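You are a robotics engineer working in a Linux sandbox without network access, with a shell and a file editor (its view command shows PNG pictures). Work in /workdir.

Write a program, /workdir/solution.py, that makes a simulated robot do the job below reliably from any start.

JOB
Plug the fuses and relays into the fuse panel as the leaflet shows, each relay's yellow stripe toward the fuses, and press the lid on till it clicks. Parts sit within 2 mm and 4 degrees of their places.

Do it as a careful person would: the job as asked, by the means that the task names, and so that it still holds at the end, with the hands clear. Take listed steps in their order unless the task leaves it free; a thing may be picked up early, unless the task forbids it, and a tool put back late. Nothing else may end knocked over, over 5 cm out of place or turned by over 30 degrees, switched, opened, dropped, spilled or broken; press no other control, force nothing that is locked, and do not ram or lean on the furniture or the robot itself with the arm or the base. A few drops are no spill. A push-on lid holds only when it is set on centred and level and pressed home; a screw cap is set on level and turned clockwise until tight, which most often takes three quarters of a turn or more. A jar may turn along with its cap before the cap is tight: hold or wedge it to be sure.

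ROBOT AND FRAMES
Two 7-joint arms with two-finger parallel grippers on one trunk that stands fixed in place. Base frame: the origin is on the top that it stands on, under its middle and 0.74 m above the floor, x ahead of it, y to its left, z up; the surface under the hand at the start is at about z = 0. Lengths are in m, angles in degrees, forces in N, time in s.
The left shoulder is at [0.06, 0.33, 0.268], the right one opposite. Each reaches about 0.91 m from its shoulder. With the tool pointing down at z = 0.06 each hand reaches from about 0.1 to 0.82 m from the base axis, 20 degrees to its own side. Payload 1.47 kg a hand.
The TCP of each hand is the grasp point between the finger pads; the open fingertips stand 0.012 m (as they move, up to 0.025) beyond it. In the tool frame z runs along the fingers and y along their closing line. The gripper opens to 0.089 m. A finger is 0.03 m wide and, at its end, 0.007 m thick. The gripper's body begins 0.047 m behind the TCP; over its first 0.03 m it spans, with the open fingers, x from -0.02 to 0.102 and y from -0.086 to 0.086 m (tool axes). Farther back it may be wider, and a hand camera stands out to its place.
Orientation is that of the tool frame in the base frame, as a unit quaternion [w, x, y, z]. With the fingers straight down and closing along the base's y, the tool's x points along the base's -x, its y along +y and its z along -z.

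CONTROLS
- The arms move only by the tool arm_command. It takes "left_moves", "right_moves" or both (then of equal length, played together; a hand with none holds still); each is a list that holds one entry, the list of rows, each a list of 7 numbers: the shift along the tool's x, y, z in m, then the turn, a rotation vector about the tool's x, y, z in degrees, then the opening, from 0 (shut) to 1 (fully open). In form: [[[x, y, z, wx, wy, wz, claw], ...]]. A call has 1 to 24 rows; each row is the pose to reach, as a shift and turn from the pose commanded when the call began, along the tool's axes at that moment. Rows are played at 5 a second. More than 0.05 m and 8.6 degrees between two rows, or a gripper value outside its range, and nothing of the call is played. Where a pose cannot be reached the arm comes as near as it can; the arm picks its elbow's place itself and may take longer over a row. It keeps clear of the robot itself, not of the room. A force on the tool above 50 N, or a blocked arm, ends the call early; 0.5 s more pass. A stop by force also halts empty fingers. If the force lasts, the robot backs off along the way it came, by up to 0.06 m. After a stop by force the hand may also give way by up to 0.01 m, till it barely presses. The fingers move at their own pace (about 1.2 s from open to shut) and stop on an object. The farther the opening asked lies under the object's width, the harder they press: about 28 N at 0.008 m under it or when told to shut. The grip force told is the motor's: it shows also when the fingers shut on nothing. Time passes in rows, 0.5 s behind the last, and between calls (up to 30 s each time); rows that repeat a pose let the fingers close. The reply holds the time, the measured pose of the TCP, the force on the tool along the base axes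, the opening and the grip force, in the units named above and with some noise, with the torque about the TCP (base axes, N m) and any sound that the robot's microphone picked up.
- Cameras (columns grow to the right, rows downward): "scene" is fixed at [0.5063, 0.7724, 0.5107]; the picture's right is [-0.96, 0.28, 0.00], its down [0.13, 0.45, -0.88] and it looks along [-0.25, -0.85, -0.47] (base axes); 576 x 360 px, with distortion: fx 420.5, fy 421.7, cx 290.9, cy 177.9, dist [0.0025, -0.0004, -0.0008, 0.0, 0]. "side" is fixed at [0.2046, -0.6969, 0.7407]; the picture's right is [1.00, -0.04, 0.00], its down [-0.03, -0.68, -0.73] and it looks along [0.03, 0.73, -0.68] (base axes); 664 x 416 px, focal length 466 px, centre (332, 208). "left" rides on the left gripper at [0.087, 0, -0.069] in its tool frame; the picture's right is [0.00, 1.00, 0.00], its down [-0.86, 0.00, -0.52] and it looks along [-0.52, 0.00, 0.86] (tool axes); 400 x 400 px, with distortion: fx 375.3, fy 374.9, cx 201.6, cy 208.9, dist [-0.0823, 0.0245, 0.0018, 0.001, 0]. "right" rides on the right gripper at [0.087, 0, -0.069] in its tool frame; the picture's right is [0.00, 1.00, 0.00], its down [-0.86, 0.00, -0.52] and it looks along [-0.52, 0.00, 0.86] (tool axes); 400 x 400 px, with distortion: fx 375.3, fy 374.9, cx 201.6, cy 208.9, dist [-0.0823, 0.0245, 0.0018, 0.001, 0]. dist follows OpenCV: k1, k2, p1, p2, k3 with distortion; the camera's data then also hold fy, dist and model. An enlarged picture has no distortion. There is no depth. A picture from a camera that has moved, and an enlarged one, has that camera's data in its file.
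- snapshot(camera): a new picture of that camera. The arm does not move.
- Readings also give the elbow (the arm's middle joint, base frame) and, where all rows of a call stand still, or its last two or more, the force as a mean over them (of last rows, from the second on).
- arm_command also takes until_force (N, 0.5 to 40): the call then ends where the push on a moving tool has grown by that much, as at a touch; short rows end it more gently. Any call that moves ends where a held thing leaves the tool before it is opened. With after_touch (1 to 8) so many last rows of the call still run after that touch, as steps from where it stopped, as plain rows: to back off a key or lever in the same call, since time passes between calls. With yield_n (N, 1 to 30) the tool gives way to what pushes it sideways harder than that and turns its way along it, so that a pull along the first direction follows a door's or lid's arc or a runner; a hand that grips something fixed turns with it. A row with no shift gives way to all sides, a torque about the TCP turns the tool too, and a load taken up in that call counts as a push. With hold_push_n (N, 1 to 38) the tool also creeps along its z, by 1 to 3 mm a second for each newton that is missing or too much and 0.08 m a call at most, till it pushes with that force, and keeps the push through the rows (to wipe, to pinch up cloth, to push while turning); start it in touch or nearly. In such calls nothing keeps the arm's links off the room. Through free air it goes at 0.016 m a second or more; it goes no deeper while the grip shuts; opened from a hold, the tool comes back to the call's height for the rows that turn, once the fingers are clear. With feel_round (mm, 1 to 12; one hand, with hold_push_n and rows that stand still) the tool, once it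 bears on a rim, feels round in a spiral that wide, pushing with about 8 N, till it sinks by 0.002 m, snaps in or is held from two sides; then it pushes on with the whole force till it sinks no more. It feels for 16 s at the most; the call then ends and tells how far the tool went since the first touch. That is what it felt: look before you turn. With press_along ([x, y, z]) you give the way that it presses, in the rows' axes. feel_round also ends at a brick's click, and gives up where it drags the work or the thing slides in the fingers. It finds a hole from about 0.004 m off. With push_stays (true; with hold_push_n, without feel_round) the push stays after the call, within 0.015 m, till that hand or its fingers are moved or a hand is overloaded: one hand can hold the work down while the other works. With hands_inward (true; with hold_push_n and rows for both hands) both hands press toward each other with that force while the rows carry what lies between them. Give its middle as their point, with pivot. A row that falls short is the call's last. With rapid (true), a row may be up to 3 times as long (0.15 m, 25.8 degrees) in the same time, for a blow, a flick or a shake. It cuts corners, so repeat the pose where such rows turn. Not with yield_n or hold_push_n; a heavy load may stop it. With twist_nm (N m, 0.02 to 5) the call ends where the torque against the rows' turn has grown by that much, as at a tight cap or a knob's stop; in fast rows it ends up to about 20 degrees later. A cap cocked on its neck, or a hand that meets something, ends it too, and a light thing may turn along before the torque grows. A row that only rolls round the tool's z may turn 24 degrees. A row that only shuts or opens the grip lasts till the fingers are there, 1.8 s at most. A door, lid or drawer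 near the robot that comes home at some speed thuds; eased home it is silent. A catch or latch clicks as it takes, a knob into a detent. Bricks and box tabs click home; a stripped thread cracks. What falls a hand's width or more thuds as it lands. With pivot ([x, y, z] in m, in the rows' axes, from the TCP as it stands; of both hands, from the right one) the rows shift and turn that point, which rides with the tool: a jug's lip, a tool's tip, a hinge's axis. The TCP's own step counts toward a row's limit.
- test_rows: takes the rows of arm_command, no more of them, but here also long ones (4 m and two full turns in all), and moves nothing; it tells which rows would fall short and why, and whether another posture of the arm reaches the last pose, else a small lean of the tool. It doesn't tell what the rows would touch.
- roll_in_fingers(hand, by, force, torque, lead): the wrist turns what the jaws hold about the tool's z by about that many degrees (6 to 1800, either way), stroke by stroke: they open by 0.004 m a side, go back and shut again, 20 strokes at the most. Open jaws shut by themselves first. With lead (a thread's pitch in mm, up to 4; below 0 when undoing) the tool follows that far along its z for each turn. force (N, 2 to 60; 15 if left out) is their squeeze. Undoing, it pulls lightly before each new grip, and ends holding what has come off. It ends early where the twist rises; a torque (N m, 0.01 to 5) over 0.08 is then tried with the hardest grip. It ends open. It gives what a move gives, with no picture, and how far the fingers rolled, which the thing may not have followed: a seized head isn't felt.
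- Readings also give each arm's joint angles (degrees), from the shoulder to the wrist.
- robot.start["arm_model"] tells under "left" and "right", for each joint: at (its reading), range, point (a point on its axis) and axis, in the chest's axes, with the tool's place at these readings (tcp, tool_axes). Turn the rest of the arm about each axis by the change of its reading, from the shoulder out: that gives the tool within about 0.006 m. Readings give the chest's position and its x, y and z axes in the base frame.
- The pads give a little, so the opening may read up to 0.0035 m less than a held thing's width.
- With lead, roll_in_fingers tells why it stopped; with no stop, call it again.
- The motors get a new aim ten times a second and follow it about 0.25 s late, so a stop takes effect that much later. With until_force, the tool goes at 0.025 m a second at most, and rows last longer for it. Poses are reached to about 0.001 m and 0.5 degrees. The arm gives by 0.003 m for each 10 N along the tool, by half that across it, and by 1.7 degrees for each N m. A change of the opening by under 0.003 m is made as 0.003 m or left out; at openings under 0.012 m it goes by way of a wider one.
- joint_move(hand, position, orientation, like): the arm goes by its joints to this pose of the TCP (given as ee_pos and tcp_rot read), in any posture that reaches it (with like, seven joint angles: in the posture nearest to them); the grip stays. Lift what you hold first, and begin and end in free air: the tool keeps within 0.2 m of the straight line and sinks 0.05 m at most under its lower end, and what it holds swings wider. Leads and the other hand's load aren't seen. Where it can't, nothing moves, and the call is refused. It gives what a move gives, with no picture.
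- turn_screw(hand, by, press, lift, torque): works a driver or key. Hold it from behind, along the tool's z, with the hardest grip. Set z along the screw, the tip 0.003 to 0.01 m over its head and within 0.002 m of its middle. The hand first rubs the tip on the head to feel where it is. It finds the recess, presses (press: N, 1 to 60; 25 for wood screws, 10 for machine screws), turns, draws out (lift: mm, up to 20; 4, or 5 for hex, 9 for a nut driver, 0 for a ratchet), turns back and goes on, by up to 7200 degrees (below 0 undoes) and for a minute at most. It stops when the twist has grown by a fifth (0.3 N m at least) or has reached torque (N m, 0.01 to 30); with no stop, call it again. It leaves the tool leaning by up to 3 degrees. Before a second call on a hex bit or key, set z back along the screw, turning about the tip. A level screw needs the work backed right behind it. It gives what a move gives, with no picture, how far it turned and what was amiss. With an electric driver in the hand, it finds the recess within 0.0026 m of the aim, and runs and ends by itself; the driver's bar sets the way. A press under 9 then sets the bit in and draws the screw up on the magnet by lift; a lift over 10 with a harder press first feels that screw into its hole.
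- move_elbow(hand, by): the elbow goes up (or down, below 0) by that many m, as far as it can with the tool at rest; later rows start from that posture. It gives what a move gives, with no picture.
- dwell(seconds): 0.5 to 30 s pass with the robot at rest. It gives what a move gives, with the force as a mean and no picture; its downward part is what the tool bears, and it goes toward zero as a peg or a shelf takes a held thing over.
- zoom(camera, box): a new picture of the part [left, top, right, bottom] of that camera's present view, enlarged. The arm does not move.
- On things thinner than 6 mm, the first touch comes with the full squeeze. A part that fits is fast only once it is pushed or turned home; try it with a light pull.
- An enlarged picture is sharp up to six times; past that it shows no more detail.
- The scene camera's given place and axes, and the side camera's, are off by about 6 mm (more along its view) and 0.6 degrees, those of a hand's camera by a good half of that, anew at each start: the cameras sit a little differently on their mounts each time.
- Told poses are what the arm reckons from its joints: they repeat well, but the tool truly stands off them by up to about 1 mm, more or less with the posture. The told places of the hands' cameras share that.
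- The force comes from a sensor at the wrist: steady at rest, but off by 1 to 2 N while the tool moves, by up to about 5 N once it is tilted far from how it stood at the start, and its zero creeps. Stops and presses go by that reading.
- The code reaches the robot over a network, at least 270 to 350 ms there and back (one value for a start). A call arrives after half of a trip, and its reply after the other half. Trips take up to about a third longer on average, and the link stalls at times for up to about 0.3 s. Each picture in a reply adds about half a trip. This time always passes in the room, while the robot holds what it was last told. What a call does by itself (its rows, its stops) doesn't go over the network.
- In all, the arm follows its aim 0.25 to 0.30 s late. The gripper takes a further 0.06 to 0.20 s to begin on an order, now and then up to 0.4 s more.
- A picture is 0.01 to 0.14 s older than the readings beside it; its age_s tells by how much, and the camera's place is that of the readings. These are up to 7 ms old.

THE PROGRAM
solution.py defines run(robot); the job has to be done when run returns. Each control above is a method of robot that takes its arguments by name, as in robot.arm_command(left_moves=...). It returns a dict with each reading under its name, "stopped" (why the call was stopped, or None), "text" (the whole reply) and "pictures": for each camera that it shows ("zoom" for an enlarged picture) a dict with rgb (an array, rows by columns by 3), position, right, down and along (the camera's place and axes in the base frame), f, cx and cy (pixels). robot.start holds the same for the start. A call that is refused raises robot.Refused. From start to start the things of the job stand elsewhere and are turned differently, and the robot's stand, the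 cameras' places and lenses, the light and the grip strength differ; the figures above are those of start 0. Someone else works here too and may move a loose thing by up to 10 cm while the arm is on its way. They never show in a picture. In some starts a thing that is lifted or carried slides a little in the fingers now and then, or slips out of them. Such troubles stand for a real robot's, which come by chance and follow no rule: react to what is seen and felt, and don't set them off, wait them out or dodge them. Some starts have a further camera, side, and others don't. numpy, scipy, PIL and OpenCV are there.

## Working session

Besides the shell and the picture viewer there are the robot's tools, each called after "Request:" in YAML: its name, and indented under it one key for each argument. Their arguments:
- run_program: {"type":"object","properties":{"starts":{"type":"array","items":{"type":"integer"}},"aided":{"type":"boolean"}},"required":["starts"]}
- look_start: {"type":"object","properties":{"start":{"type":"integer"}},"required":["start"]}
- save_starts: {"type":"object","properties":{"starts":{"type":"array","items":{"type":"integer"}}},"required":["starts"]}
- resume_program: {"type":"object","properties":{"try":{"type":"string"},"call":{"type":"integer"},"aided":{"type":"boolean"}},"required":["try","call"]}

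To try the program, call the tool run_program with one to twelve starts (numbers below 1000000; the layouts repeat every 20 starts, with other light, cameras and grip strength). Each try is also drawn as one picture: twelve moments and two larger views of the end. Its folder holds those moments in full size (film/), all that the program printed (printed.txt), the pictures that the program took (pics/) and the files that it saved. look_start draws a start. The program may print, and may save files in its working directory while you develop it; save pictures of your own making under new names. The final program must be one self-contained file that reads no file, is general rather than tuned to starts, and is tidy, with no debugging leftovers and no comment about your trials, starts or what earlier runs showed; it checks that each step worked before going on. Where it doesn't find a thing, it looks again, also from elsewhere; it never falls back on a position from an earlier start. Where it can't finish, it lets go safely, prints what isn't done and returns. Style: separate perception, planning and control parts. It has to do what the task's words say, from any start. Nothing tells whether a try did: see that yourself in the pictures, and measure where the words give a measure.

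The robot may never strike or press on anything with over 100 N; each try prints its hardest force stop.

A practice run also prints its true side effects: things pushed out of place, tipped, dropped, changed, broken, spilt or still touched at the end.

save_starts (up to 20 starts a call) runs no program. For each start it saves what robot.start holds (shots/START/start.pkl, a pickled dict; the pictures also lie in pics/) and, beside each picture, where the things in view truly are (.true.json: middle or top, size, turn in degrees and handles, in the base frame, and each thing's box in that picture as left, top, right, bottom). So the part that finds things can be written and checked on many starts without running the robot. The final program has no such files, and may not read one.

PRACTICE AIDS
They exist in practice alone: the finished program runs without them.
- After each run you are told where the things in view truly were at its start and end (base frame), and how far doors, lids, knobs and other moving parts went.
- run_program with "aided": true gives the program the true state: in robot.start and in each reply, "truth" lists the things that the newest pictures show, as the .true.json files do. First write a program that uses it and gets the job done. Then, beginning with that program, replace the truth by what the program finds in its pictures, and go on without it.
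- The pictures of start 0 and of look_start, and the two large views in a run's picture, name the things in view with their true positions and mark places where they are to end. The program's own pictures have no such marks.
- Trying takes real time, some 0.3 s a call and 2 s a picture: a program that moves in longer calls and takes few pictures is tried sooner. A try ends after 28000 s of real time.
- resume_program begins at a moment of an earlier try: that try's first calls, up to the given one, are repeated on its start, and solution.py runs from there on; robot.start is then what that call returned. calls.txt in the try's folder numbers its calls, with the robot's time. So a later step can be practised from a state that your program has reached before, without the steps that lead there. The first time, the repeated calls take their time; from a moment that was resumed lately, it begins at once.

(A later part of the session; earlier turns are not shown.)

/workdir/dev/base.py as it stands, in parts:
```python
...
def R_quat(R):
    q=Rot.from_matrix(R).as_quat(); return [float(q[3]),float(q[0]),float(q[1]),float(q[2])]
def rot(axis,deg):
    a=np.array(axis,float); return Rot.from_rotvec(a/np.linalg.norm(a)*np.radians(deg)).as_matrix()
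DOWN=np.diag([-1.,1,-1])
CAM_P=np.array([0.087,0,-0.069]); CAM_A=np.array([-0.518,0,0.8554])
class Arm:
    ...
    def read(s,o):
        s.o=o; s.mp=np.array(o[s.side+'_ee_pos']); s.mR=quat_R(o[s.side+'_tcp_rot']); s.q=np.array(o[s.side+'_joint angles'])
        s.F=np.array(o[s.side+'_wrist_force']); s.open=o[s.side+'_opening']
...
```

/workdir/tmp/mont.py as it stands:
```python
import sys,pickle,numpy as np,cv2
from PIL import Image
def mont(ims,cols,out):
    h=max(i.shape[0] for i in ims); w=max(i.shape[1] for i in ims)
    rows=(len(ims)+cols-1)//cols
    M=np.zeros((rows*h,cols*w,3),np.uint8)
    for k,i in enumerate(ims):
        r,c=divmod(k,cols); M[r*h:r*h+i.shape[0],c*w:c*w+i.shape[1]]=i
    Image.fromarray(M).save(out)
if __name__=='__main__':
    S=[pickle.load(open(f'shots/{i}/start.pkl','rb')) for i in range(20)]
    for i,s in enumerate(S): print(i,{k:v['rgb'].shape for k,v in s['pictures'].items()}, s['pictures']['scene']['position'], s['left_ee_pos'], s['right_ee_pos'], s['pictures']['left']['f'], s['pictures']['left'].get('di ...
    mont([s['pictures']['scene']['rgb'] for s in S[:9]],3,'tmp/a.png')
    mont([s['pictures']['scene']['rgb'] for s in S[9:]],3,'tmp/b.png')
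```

View /workdir/tmp/a.png

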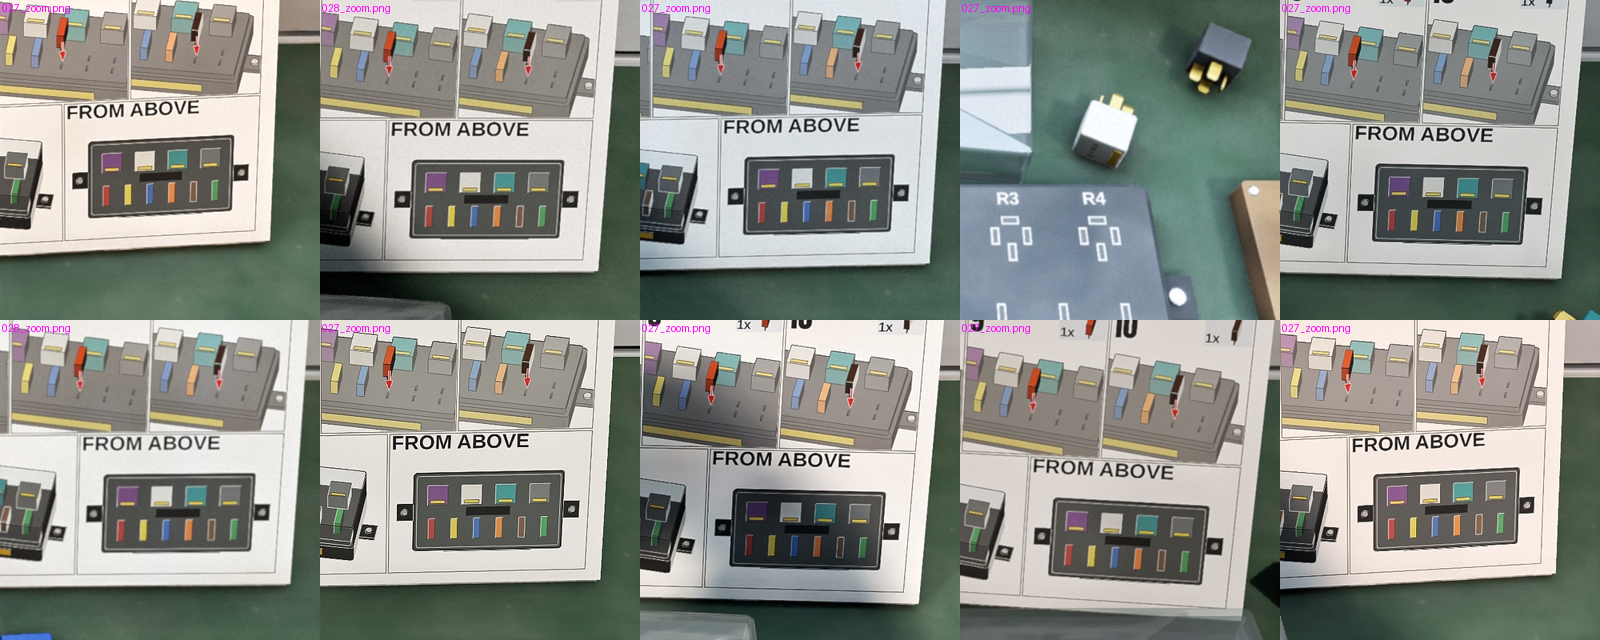

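View /workdir/tmp/b.png

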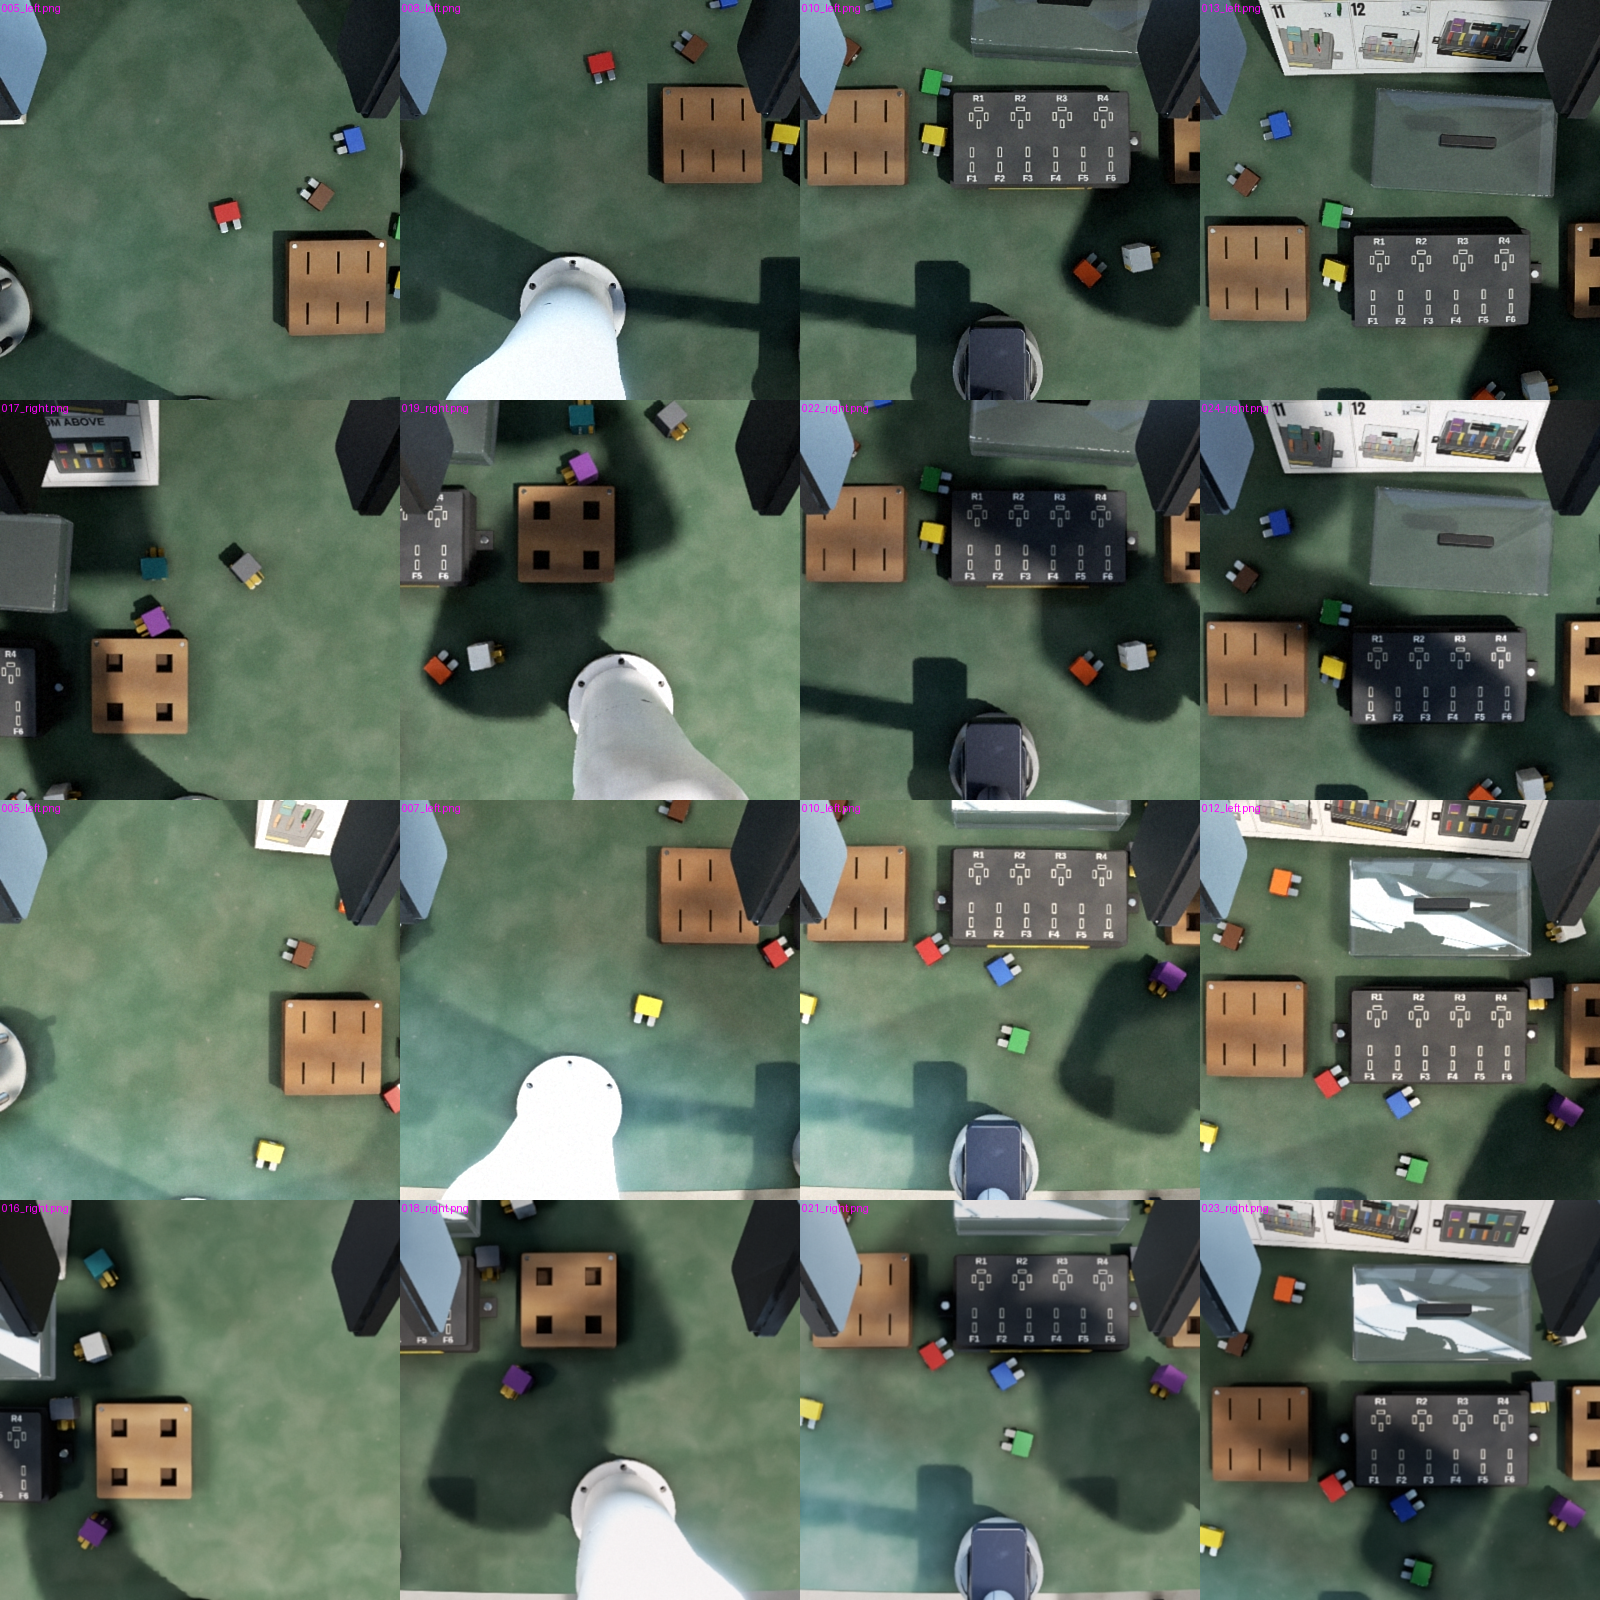

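```bash
cd /workdir; cat > dev/kin.py <<'E'
def rodrigues(axis, ang):
    x,y,z=axis; K=np.array([[0,-z,y],[z,0,-x],[-y,x,0]])
    return np.eye(3)+np.sin(ang)*K+(1-np.cos(ang))*K@K
class Kin:
    def __init__(s,start,side):
        m=start['arm_model'][side]; C=np.array(start['chest axes']).T; c=np.array(start['chest position'])
        s.at=np.array(m['at']); s.lo,s.hi=np.array(m['range']).T
        s.pt=np.array(m['point'])@C.T+c; s.ax=np.array(m['axis'])@C.T; s.ax/=np.linalg.norm(s.ax,axis=1)[:,None]
        s.tcp=C@np.array(m['tcp'])+c; s.R0=Rot.from_matrix(C@np.array(m['tool_axes']).T).as_matrix()
    def fk(s,q):
        R=np.eye(3); t=np.zeros(3); P=np.empty((7,3)); A=np.empty((7,3))
        for i,a in enumerate(np.radians(q-s.at)):
            P[i]=R@s.pt[i]+t; A[i]=R@s.ax[i]
            R=R@rodrigues(s.ax[i],a); t=P[i]-R@s.pt[i]
        return R@s.tcp+t, R@s.R0, P, A
    def ik(s,p,R,seed,pref=None,W=None,it=60):
        q=np.array(seed,float)
        for k in range(it):
            p0,R0,P,A=s.fk(q)
            e=np.r_[p-p0,0.3*Rot.from_matrix(R@R0.T).as_rotvec()]
            J=np.vstack([np.cross(A,p0-P).T,0.3*A.T])
            Ji=J.T@np.linalg.inv(J@J.T+1e-4*np.eye(6))
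            d=Ji@e
            if pref is not None and k<it-8: d+=(np.eye(7)-Ji@J)@(0.3*W*np.radians(pref-q))
            d*=min(1,0.4/(np.abs(d).max()+1e-12))
            q+=np.degrees(d)
        q=(q+180)%360-180
        return q,np.linalg.norm(e)
E
cat > tmp/t.py <<'E'
exec(open('dev/base.py').read()); exec(open('dev/kin.py').read())
np.set_printoptions(precision=3,suppress=True,linewidth=150)
for i in range(20):
    st=pickle.load(open(f'shots/{i}/start.pkl','rb')); print(i,st['left_joint angles'],st['right_joint angles'])
st=pickle.load(open('shots/0/start.pkl','rb'))
K={s:Kin(st,s) for s in('left','right')}
print(K['right'].fk(np.zeros(7)))
pref=np.array([0,0,0,100,0,80,0.]); W=np.array([0,0,1,0,.3,0,0])
seed=np.array([40,0,0,110,0,80,-140.])
H=np.array([0.3,0,0.18]); s=np.sqrt(.5)
for th in (30,45,60):
  c,sn=np.cos(np.radians(th)),np.sin(np.radians(th))
  zA=np.array([0,-sn,-c]); xA=np.array([0,c,-sn]); RA=np.c_[xA,np.cross(zA,xA),zA]
  print('A',th,K['left'].ik(H,RA,seed,pref,W))
  for sg in(-1,1):
    xB=np.array([sg,0,0.]); RB=np.c_[xB,np.cross(xA,xB),xA]
    print('B',K['right'].ik(H,RB,seed,pref,W))
for p in ([.3,0,.05],[.1,0,.03],[.0,-.125,.03],[.15,-.28,.03],[.5,-.3,.03],[.3,-.55,.03],[.3,.15,.05]):
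    q,e=K['right'].ik(np.array(p),DOWN,seed,pref,W); print(p,q,e,K['right'].fk(q)[2][3])
E
python3 tmp/t.py
```

```text
0 [84.4, -35.5, -48.7, 120.4, -25.9, 85.3, -136.1] [40.9, -12.5, -2.2, 113.0, -0.5, 79.5, -141.2]
1 [40.3, -8.3, 0.6, 115.9, 0.1, 72.4, -139.1] [74.7, -42.0, -44.7, 130.1, -28.4, 83.4, -138.0]
2 [24.8, 5.9, 13.6, 100.9, -1.5, 73.3, -141.3] [56.2, -31.1, -45.6, 127.1, -22.3, 76.9, -159.6]
3 [26.4, 6.1, 12.1, 88.7, -1.3, 85.1, -141.6] [-97.2, -16.6, 30.4, 127.3, 9.1, 67.3, 108.9]
4 [39.7, -13.4, -13.8, 120.6, -3.3, 72.5, -152.7] [81.8, -26.8, -49.2, 121.9, -20.6, 77.3, -139.4]
5 [39.1, -14.1, -14.2, 125.0, -3.8, 68.7, -153.1] [63.0, -23.2, -24.2, 122.3, -9.5, 79.2, -137.7]
6 [73.1, -41.4, -39.9, 120.8, -25.2, 92.9, -140.2] [42.8, -13.2, -4.1, 115.3, -1.0, 77.9, -141.1]
7 [38.3, -19.9, -15.3, 122.0, -5.3, 77.4, -155.0] [59.9, -24.4, -21.7, 119.5, -8.9, 83.4, -139.0]
8 [61.4, -28.4, -23.4, 121.0, -11.0, 85.4, -138.5] [75.5, -40.6, -45.4, 129.7, -28.0, 82.5, -138.0]
9 [52.7, -31.3, -18.1, 124.5, -9.3, 85.6, -142.3] [59.1, -27.6, -21.8, 122.2, -10.0, 83.8, -139.4]
10 [53.2, -30.0, -18.6, 127.1, -9.3, 81.7, -141.7] [47.8, -19.3, -11.2, 121.1, -3.8, 77.9, -142.0]
11 [36.4, -25.1, -15.9, 124.1, -6.8, 80.2, -157.0] [83.4, -16.5, -51.3, 120.4, -13.6, 70.6, -142.2]
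12 [41.0, -7.0, -11.5, 115.0, -1.6, 72.0, -150.1] [78.1, -35.9, -45.8, 124.3, -25.1, 83.1, -138.5]
13 [82.9, -42.5, -45.9, 121.4, -29.1, 90.9, -134.9] [36.8, -12.3, 1.6, 115.5, 0.4, 76.7, -141.6]
14 [60.4, -19.5, -20.9, 114.1, -6.9, 84.3, -138.6] [80.5, -30.4, -48.5, 124.2, -22.8, 78.0, -138.8]
15 [57.3, -37.9, -21.9, 125.8, -13.2, 90.0, -140.3] [83.4, -17.3, -50.7, 118.7, -14.0, 73.0, -142.0]
16 [38.5, -19.2, -15.1, 120.9, -5.0, 77.7, -154.7] [60.4, -25.2, -22.4, 121.2, -9.4, 82.5, -138.9]
17 [39.8, -13.8, -13.9, 119.2, -3.4, 74.2, -152.7] [51.4, -22.3, -15.4, 124.7, -6.0, 77.1, -141.5]
18 [38.1, -17.7, -15.4, 129.8, -5.0, 67.4, -154.7] [57.2, -22.4, -20.0, 125.6, -7.8, 75.7, -139.6]
19 [51.0, -33.9, -17.5, 124.4, -9.6, 88.3, -143.2] [35.8, -6.4, -6.2, 115.4, -0.7, 70.9, -150.3]
(array([-0.041, -0.33 ,  1.15 ]), array([[-1.,  0., -0.],
       [-0., -1.,  0.],
       [-0.,  0.,  1.]]), array([[ 0.06 , -0.33 ,  0.268],
       [ 0.06 , -0.33 ,  0.268],
       [ 0.06 , -0.33 ,  0.561],
       [ 0.112, -0.33 ,  0.561],
       [ 0.035, -0.33 ,  0.903],
       [ 0.035, -0.33 ,  0.903],
       [-0.041, -0.33 ,  1.   ]]), array([[ 0.,  0.,  1.],
       [-0.,  1.,  0.],
       [-0., -0.,  1.],
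       [-0.,  1., -0.],
       [-0.,  0.,  1.],
       [-0.,  1., -0.],
       [-0.,  0.,  1.]]))
A 30 (array([ 55.181, -20.207,  -6.578, 153.5  ,  37.785,  28.637, 107.83 ]), np.float64(4.1678843968817753e-16))
B (array([ 40.42 , -19.   ,  -2.633, 159.232,  97.021,  42.885, 136.951]), np.float64(2.62131664163661e-16))
B (array([ 40.36 , -18.983,  -2.592, 159.235,  97.029,  42.911, -43.072]), np.float64(1.7302951499707137e-16))
A 45 (array([ 54.111, -21.237,  -7.933, 156.765,  72.479,  28.098,  74.116]), np.float64(3.30803449969519e-16))
B (array([ 52.853, -21.186,  -6.708, 156.726,  72.854,  28.47 , 163.987]), np.float64(1.5726059234998866e-16))
B (array([ 52.73 , -21.175,  -6.607, 156.727,  72.898,  28.513, -16.058]), np.float64(2.379019771543426e-16))
A 60 (array([110.447, -55.114, -69.674, 165.729,  43.038,  -4.562,  77.95 ]), np.float64(4.684599144396001e-16))
B (array([  55.165,  -20.213,   -6.531,  153.498,   37.768,   28.626, -162.081]), np.float64(2.0734282040654308e-16))
B (array([ 55.102, -20.214,  -6.482, 153.505,  37.808,  28.638,  17.874]), np.float64(4.62814717790317e-16))
[0.3, 0, 0.05] [  53.954    7.533    0.003  141.726   -0.002   30.754 -126.018] 2.741240649292958e-16 [ 0.113 -0.257  0.551]
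[0.1, 0, 0.03] [ 83.053  -0.364   0.009 157.224  -0.002  23.153 -96.913] 1.2387248305653274e-16 [ 0.066 -0.28   0.561]
[0.0, -0.125, 0.03] [ 106.258  -24.838    0.021 -179.771    0.02    24.622  -73.718] 2.5957375444806376e-16 [ 0.081 -0.402  0.556]
[0.15, -0.28, 0.03] [  28.887 -130.8     -0.546 -154.923   -0.471  107.549 -150.882] 0.020279317886483704 [-0.164 -0.454  0.116]
[0.5, -0.3, 0.03] [   3.914   15.436   -0.017  134.989    0.007   29.588 -176.085] 4.232248051957181e-16 [ 0.188 -0.321  0.536]
[0.3, -0.55, 0.03] [-42.488  -1.481  -0.02  158.602  -0.003  22.893 137.518] 2.7846625546047433e-16 [ 0.093 -0.36   0.562]
[0.3, 0.15, 0.05] [  63.409   26.744    0.006  112.574   -0.006   40.695 -116.557] 1.381526669064587e-16 [ 0.14  -0.17   0.506]
```

```bash
cd /workdir; cat > dev/e3.py <<'E'
np.set_printoptions(precision=4,suppress=True,linewidth=150)
def jm(A,K,p,R,q7=None):
    pref=np.array([0,0,0,100,0,80,0.]); W=np.array([0,0,1,0,.3,0,0])
    seed=np.array([40,0,0,110,0,80,-140.])
    q,e=K.ik(np.array(p),R,seed,pref,W)
    t=A.o['time_s']
    try:
        o=A.r.joint_move(hand=A.side,position=[float(v) for v in p],orientation=R_quat(R),like=[float(v) for v in q])
    except A.r.Refused as ex:
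        print('refused',ex); return
    A.read(o); A.p=np.array(p,float); A.R=R
    print('jm',np.round(q),np.round(A.q),round(o['time_s']-t,1),A.mp-A.p,o['stopped'],o['text'].split('\n')[0])
def campose(target,R,dist):
    return np.array(target)-R@CAM_A*dist-R@CAM_P
LOG=[]
def shot(robot,A,tag,box=None,cam=None):
    cam=cam or A.side
    o=robot.snapshot(camera=cam) if box is None else robot.zoom(camera=cam,box=box)
    pic=list(o['pictures'].values())[0]
    LOG.append((tag,cam,pic,{k:v for k,v in o.items() if k not in('pictures','text','truth')}))
def run(robot):
    L=Arm(robot,'left'); Rr=Arm(robot,'right'); K={s:Kin(robot.start,s) for s in('left','right')}
    jm(L,K['left'],[0.3,0.38,0.3],DOWN)
    c=[0.315,-0.05,0.03]
    for A in (Rr,L):
        for yaw,tilt,d in ((0,31,.26),(0,0,.26),(60,0,.26),(-60,0,.26),(90,15,.26),(-90,15,.26),(180,0,.26),(0,0,.19),(0,-12,.28)):
            R=rot([0,0,1],yaw)@rot([0,1,0],tilt)@DOWN
            jm(A,K[A.side],campose(c,R,d),R)
            shot(robot,A,'panel'); shot(robot,A,'panelz',[100,100,300,300])
        if A is Rr: jm(Rr,K['right'],[0.3,-0.38,0.3],DOWN)
    for tag,A,c in (('fuse',L,[0.362,0.309,0.004]),('relay',Rr,[0.457,-0.324,0.014])):
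        jm(A,K[A.side],[0.35,c[1],0.25],DOWN)
        for yaw,tilt in ((0,31),(0,-10),(90,-10),(-90,-10),(45,-10),(-45,-10)):
            R=rot([0,0,1],yaw)@rot([0,1,0],tilt)@DOWN
            jm(A,K[A.side],campose(c,R,0.2),R)
            shot(robot,A,tag,[140,148,264,272])
        jm(A,K[A.side],[0.35,c[1],0.25],DOWN)
    pickle.dump(LOG,open('log.pkl','wb'))
E
cat dev/base.py dev/kin.py dev/e3.py > solution.py
```

```text
(no output)
```

Request:
run_program:
  starts: [0]

```text
start 0: the program ran to its end; ended at 177 s after 84 calls; force stops 0; side effects: none; picture: runs/005_start0/film.png
truly, at the start (base frame, m): maxi fuse middle [0.472, 0.114, 0.004], turned -44.0 degrees; maxi fuse middle [0.456, 0.228, 0.004], turned -180.0 degrees; maxi fuse middle [0.362, 0.309, 0.004], turned -51.0 degrees; maxi fuse middle [0.089, 0.062, 0.004], turned 164.0 degrees; maxi fuse middle [0.196, 0.205, 0.004], turned 136.0 degrees; maxi fuse middle [0.4, 0.105, 0.004], turned 137.0 degrees; plug-in relay middle [0.173, -0.29, 0.014], turned -91.0 degrees; plug-in relay middle [0.457, -0.324, 0.014], turned -85.0 degrees; plug-in relay middle [0.225, 0.014, 0.014], turned 19.0 degrees; plug-in relay middle [0.212, -0.131, 0.014], turned 17.0 degrees; fuse panel lid middle [0.428, -0.055, 0.031], turned -92.0 degrees; fuse leaflet middle [0.639, -0.127, 0.133], turned -87.0 degrees
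truly, at the end (base frame, m): maxi fuse middle [0.472, 0.114, 0.004], turned -44.0 degrees; maxi fuse middle [0.456, 0.228, 0.004], turned -180.0 degrees; maxi fuse middle [0.362, 0.309, 0.004], turned -51.0 degrees; maxi fuse middle [0.089, 0.062, 0.004], turned 164.0 degrees; maxi fuse middle [0.196, 0.205, 0.004], turned 136.0 degrees; maxi fuse middle [0.4, 0.105, 0.004], turned 137.0 degrees; plug-in relay middle [0.173, -0.29, 0.014], turned -91.0 degrees; plug-in relay middle [0.457, -0.324, 0.014], turned -85.0 degrees; plug-in relay middle [0.225, 0.014, 0.014], turned 19.0 degrees; plug-in relay middle [0.212, -0.131, 0.014], turned 17.0 degrees; fuse panel lid middle [0.428, -0.055, 0.031], turned -92.0 degrees; trailer hub middle [0.29, 0.585, 0.03], turned -90.0 degrees; fuse leaflet middle [0.639, -0.127, 0.133], turned -87.0 degrees
1.] [ 49.   6.   2. 118.  -0.  57.  51.] 4.1 [ 0.0002  0.0005 -0.0001] None time_s: 95.0
jm [  57.    5.    0.  130.   -0.   45. -123.] [  50.    5.    7.  130.   -1.   45. -122.] 5.6 [ 0.0006  0.0001 -0.0004] None time_s: 100.6
jm [ 71. -10.   1. 137. -15.  51. -99.] [ 69. -10.   3. 137. -14.  50. -99.] 2.6 [-0.0003  0.0005 -0.0002] None time_s: 103.2
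jm [   4.  -37.   -0.  146.   -0.   71. -176.] [   6.  -37.   -2.  146.   -1.   71. -175.] 3.6 [-0.0004  0.0005 -0.0001] None time_s: 106.8
jm [   3.   12.    0.  125.    1.   75. -178.] [ -14.   12.   17.  125.   -2.   75. -175.] 2.2 [ 0.0002  0.0004 -0.0005] None time_s: 109.0
jm [   5.  -37.    0.  175.   -1.   32. -174.] [   5.  -38.   -1.  175.   -3.   32. -173.] 2.6 [-0.0006  0.0002  0.0001] None time_s: 111.6
jm [ 14. -17.   2. 157. -13.  43. -64.] [ 14. -18.   2. 158. -13.  43. -65.] 3.9 [0.0001 0.0004 0.0001] None time_s: 115.5
jm [ -6. -19.  -2. 159.  14.  42.  72.] [ -7. -19.  -0. 160.  15.  42.  71.] 4.3 [-0.0001 -0.0003  0.0001] None time_s: 119.8
jm [  11.  -29.    3.  169.  -12.   36. -112.] [  12.  -29.    2.  169.  -13.   36. -111.] 5.3 [0.0001 0.0002 0.0004] None time_s: 125.1
jm [ -2. -32.  -3. 170.  11.  35. 122.] [ -4. -32.  -1. 170.  13.  35. 120.] 6.2 [-0.0001  0.0003 -0.    ] None time_s: 131.3
jm [   4.  -37.   -0.  146.   -0.   71. -176.] [   6.  -37.   -2.  146.   -1.   71. -175.] 7.5 [ 0.0004 -0.0003  0.    ] None time_s: 138.8
jm [   1.  -37.   -0.  146.   -0.   71. -179.] [   9.  -38.   -7.  146.   -4.   72. -174.] 88.3 [-0.0004  0.0002 -0.0002] None time_s: 146.6
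jm [   1.   27.    0.  101.    0.   84. -179.] [ -11.   27.   13.  100.   -5.   84. -175.] 2.3 [ 0.0008 -0.0002 -0.0002] None time_s: 148.9
jm [   1.  -15.    0.  157.   -0.   28. -179.] [   8.  -15.   -8.  157.   -5.   28. -176.] 2.8 [ 0.0005 -0.0001 -0.    ] None time_s: 151.7
jm [ -8.  -2.  -0. 140.  14.  44.  71.] [-12.  -2.   4. 140.  14.  44.  71.] 6.4 [-0.0001 -0.     -0.0003] None time_s: 158.1
jm [ 10.  -2.   0. 140. -14.  45. -70.] [ -0.  -2.  10. 140. -13.  44. -70.] 4.4 [0.0004 0.0001 0.0005] None time_s: 162.5
jm [ -4. -11.  -1. 152.  14.  33. 119.] [ -6. -11.   1. 152.  14.  33. 118.] 5.3 [-0.0001  0.0002 -0.0002] None time_s: 167.8
jm [   6.  -11.    1.  152.  -14.   34. -116.] [   9.  -11.   -2.  152.  -15.   34. -116.] 6.2 [ 0.0001 -0.0004 -0.    ] None time_s: 174.0
jm [   1.  -37.   -0.  146.   -0.   71. -179.] [   9.  -37.   -6.  146.   -4.   71. -175.] 2.8 [0.0004 0.     0.0001] None time_s: 176.8
```

```bash
cd /workdir; ls runs/005_start0; head -18 runs/005_start0/printed.txt | cut -c1-110; python3 - <<'E'
import pickle,sys,cv2
sys.path.insert(0,'tmp')
from mont import mont
L=pickle.load(open('runs/005_start0/log.pkl','rb'))
mont([cv2.resize(l[2]['rgb'],None,fx=1.1,fy=1.1) for l in L if l[0] in('fuse','relay')],4,'tmp/a.png')
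mont([l[2]['rgb'] for l in L if l[0] in('panel',)][:12],4,'tmp/b.png')
E
```

```text
calls.txt
film
film.png
log.pkl
pics
printed.txt
solution.py
jm [-11. -47.  -1. 143.  -0.  84. 169.] [-12. -47.  -0. 143.   0.  84. 168.] 6.9 [ 0.0002  0.     -0.0006] Non
jm [  33.   11.    1.  111.   17.   85. -151.] [  32.   11.    2.  111.   16.   85. -151.] 8.5 [ 0.0006 -0.000
jm [  53.  -21.    0.  145.    0.   55. -127.] [  53.  -20.    0.  145.    0.   56. -126.] 2.8 [-0.      0.000
jm [ 46. -24.  -0. 148.  -0.  56. 166.] [ 41. -24.   4. 148.   2.  56. 164.] 7.8 [ 0.0002 -0.0001 -0.    ] Non
jm [ 54. -11.   0. 136.   0.  55. -66.] [ 57. -11.  -3. 136.  -1.  55. -65.] 6.7 [ 0.0003  0.     -0.0004] Non
jm [ 52.  -7.   0. 129. -10.  70. 147.] [ 48.  -6.   4. 129.  -9.  70. 146.] 6.2 [0.0003 0.0002 0.0001] None t
jm [ 46. -21.  -2. 148.  14.  44. -56.] [ 46. -21.  -2. 148.  15.  44. -56.] 6.2 [ 0.0002 -0.0003 -0.0001] Non
jm [ 43.  -8.  -0. 133.  -0.  55.  43.] [ 39.  -8.   4. 133.   1.  54.  42.] 4.0 [ 0.0004  0.0004 -0.0002] Non
jm [  49.  -10.    0.  146.   -0.   43. -131.] [  53.   -9.   -4.  146.   -1.   43. -130.] 5.7 [ 0.0003  0.000
jm [  64.  -30.    2.  154.  -12.   52. -107.] [  63.  -30.    3.  154.  -12.   52. -107.] 2.8 [-0.0004  0.000
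jm [-11. -47.  -1. 143.  -0.  84. 169.] [-12. -47.   0. 143.  -0.  84. 169.] 7.6 [ 0.0006 -0.0001  0.    ] Non
jm [  41.   22.    2.   96.   20.   86. -143.] [  38.   22.    6.   96.   19.   86. -142.] 58.5 [ 0.0004  0.  
jm [  61.   -4.    0.  129.    0.   55. -119.] [  57.   -4.    4.  129.    0.   55. -118.] 2.9 [-0.0005  0.000
jm [ 61.   5.   0. 119.   0.  56. -59.] [ 56.   5.   5. 119.  -0.  57. -58.] 3.3 [ 0.0003  0.0002 -0.0004] Non
jm [ 56.  -8.   0. 134.   0.  55. 176.] [ 51.  -8.   4. 134.   1.  54. 175.] 6.8 [-0.0003  0.0002 -0.0005] Non
jm [ 54.  -6.  -1. 134.  14.  41. -46.] [ 60.  -6.  -6. 134.  12.  41. -45.] 6.5 [-0.0002 -0.0003 -0.0002] Non
jm [ 60.   9.  -0. 111.  -8.  73. 152.] [ 61.   9.  -1. 111.  -8.  73. 152.] 6.0 [ 0.     -0.0003 -0.0001] Non
jm [ 51.   6.   0. 118.   0.  57.  51.] [ 49.   6.   2. 118.  -0.  57.  51.] 4.1 [ 0.0002  0.0005 -0.0001] Non
```

View /workdir/tmp/a.png

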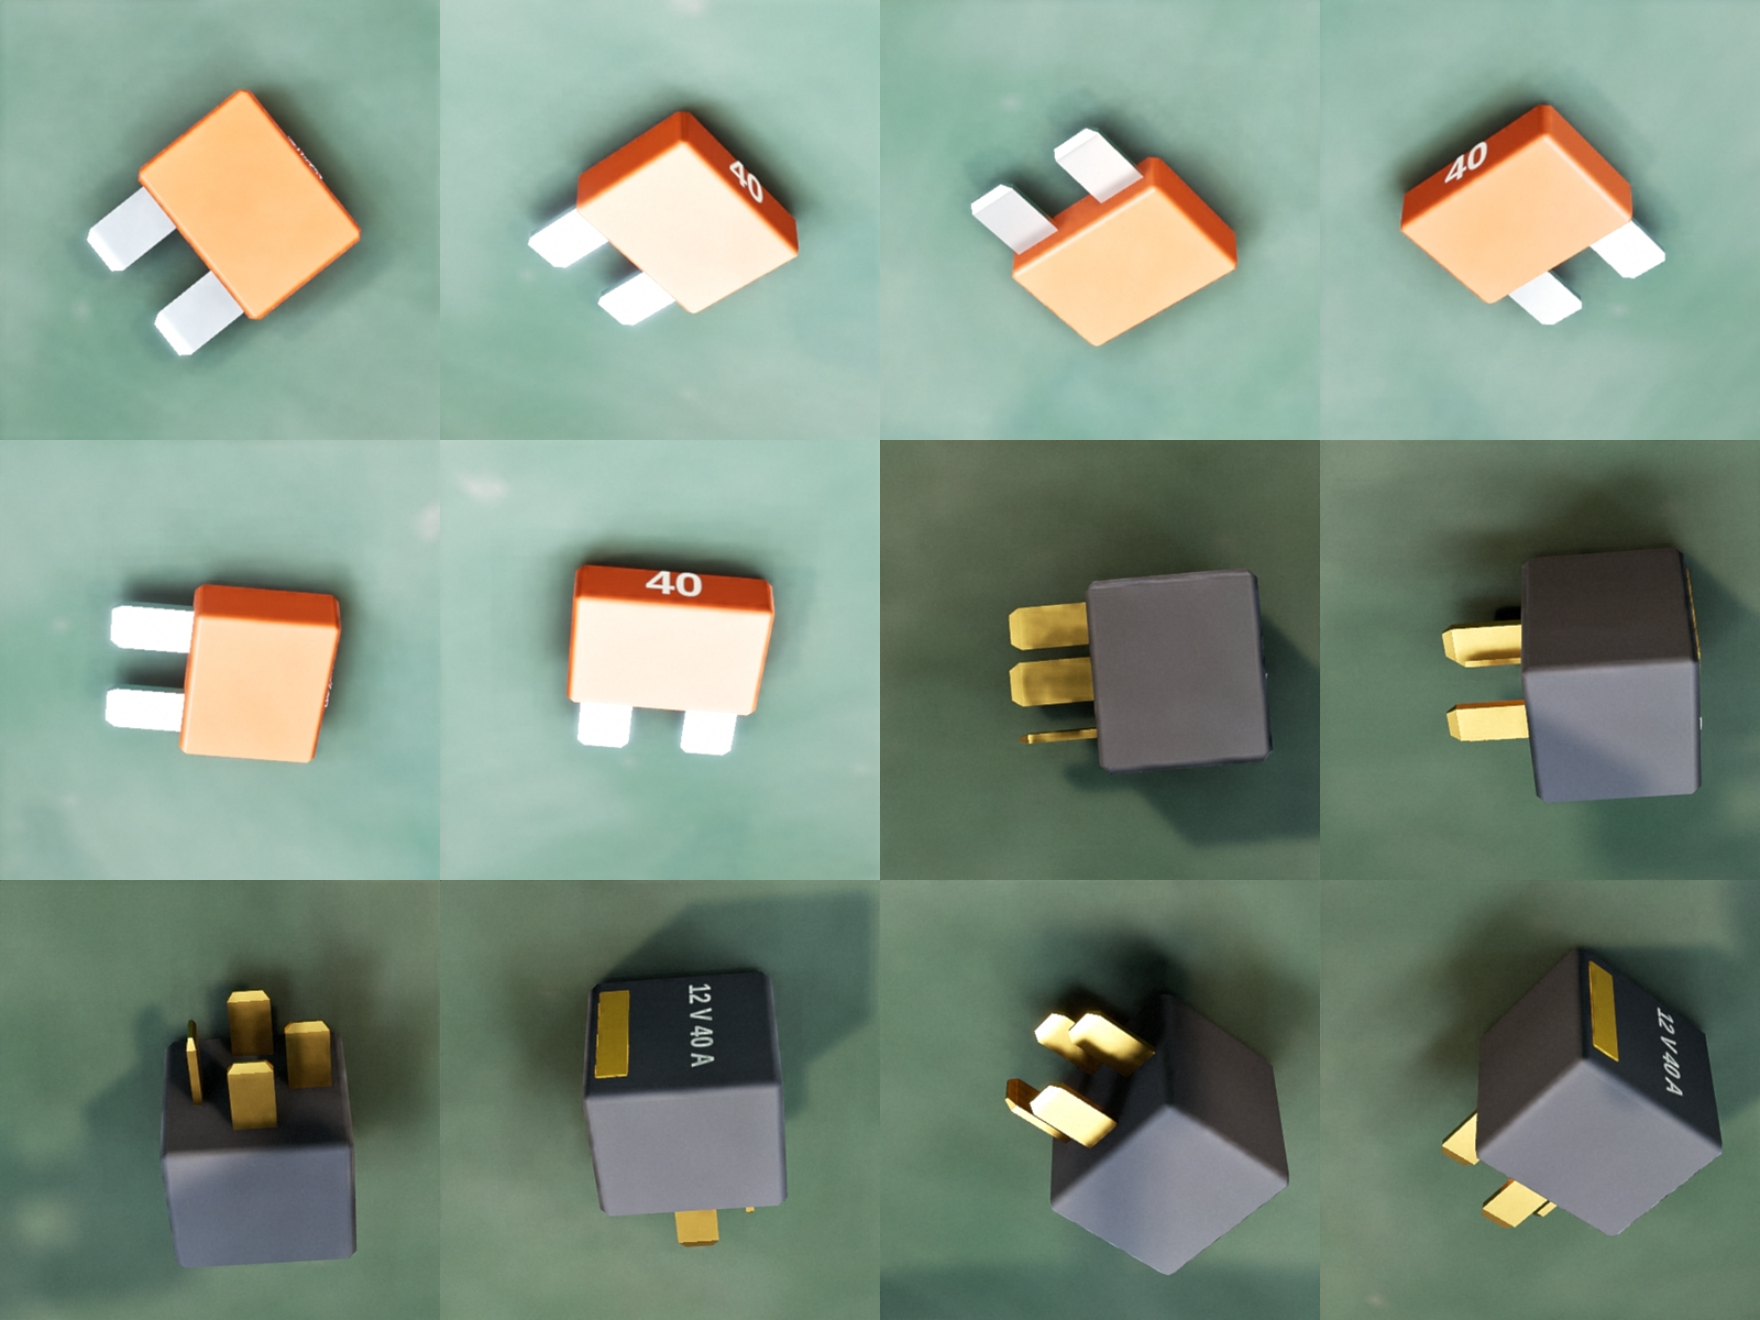

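View /workdir/tmp/b.png

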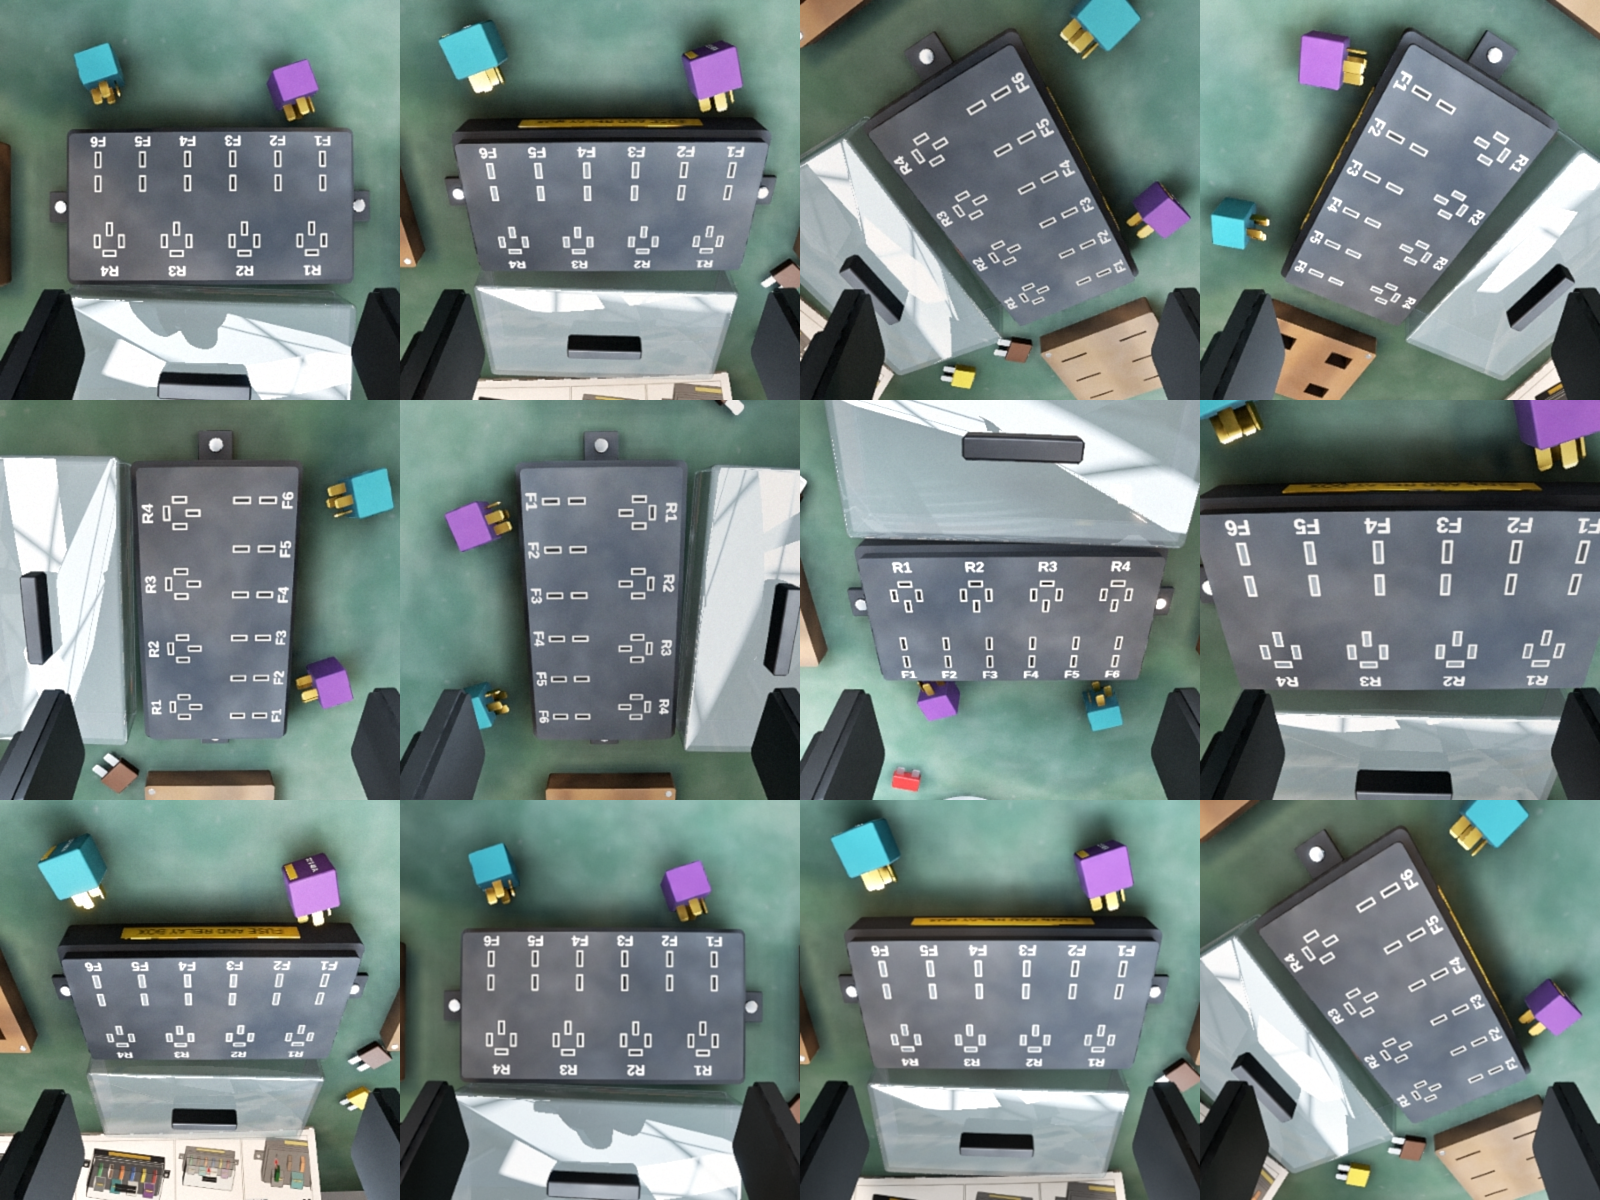

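```bash
cd /workdir; cat > dev/cam.py <<'E'
class View:
    def __init__(s,pic):
        s.rgb=pic['rgb']; s.c=np.array(pic['position'],float)
        s.R=Rot.from_matrix(np.array([pic['right'],pic['down'],pic['along']]).T).as_matrix()
        s.K=np.array([[pic['f'],0,pic['cx']],[0,pic.get('fy',pic['f']),pic['cy']],[0,0,1.]])
        s.dist=np.array(pic['dist'],float) if 'dist' in pic else np.zeros(5)
    def project(s,P):
        Q=(np.asarray(P)-s.c)@s.R; z=np.maximum(Q[...,2],1e-3); x=Q[...,0]/z; y=Q[...,1]/z
        k1,k2,p1,p2,k3=s.dist; r=x*x+y*y; g=1+r*(k1+r*(k2+r*k3))
        u=x*g+2*p1*x*y+p2*(r+2*x*x); v=y*g+p1*(r+2*y*y)+2*p2*x*y
        return np.stack([s.K[0,0]*u+s.K[0,2]+OFF,s.K[1,1]*v+s.K[1,2]+OFF],-1)
    def rays(s,uv):
        n=cv2.undistortPoints((np.asarray(uv,float)-OFF).reshape(-1,1,2),s.K,s.dist).reshape(-1,2)
        return np.c_[n,np.ones(len(n))]@s.R.T
    def on_plane(s,uv,z):
        d=s.rays(uv); return s.c+d*((z-s.c[2])/d[:,2])[:,None]
    def sample(s,P,img=None):
        uv=s.project(P).astype(np.float32)
        return cv2.remap(s.rgb if img is None else img,uv[...,0],uv[...,1],cv2.INTER_CUBIC)
OFF=-0.5
E
cat > tmp/t.py <<'E'
exec(open('dev/base.py').read()); exec(open('dev/cam.py').read())
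import sys; sys.path.insert(0,'tmp')
from mont import mont
from scipy.optimize import least_squares
np.set_printoptions(precision=2,suppress=True,linewidth=170)
L=pickle.load(open('runs/005_start0/log.pkl','rb'))
P=[l for l in L if l[0] in('panel','panelz')]
v=View(P[0][2]); s=0.0002
X,Y=np.meshgrid(np.arange(0.39,0.24,-s),np.arange(0.09,-0.19,-s),indexing='ij')
im=v.sample(np.stack([X,Y,0*X+0.03],-1))
mont([im],1,'tmp/a.png')
g=cv2.cvtColor(im,cv2.COLOR_RGB2GRAY); m=(cv2.morphologyEx(g,cv2.MORPH_TOPHAT,np.ones((15,15)))>50).astype(np.uint8)
cs,h=cv2.findContours(m,cv2.RETR_CCOMP,cv2.CHAIN_APPROX_NONE)
for c,hh in zip(cs,h[0]):
    if hh[3]<0 and hh[2]>=0:
        (a,b),(w,h_),an=cv2.minAreaRect(c)
        if 15<min(w,h_)<30 and max(w,h_)<70: print(np.array([0.39-b*s,0.09-a*s,w*s,h_*s])*1000,round(an))
E
python3 tmp/t.py
```

```text
[ 268.1 -125.1    7.4    5.4] 90
[279.9  34.8  11.8   5.2] 90
[280.    3.3  12.    5.4] 90
[280.3 -59.6  11.8   5.2] 90
[280.1 -28.2  12.2   5.2] 90
[280.6 -91.   12.    5.2] 90
[ 280.8 -122.2   12.     5.2] 90
[296.7  34.8  11.8   5.2] 90
[296.8 -28.1  12.    5.4] 90
[296.8   3.4  12.    5.2] 90
[297.1 -59.6  11.8   5.2] 90
[ 297.4 -122.2   12.     5.2] 90
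[297.4 -90.9  12.    5.4] 90
[328.5  27.   10.2   5.2] 90
[328.7 -67.2  10.2   5.2] 90
[328.6 -20.   10.4   5.2] 90
[ 329.3 -114.1   10.2    5.4] 90
[336.9  35.6  10.2   5.2] 90
[337.2 -11.5  10.    5.4] 90
[337.1  18.7  10.2   5. ] 90
[337.4 -75.7  10.    5.4] 90
[337.32 -58.55  10.25   5.31] 89
[337.3 -28.6  10.2   5.2] 90
[ 337.6 -105.6   10.     5.2] 90
[ 337.7 -122.7   10.2    5.4] 90
[345.4  27.2   5.2  10.4] 90
[345.8 -20.    5.2  10.4] 90
[346.  -67.1   5.2  10.2] 90
[ 346.1 -114.1    5.4   10.2] 90
[ 358.77 -118.41    5.21    6.76] 29
```

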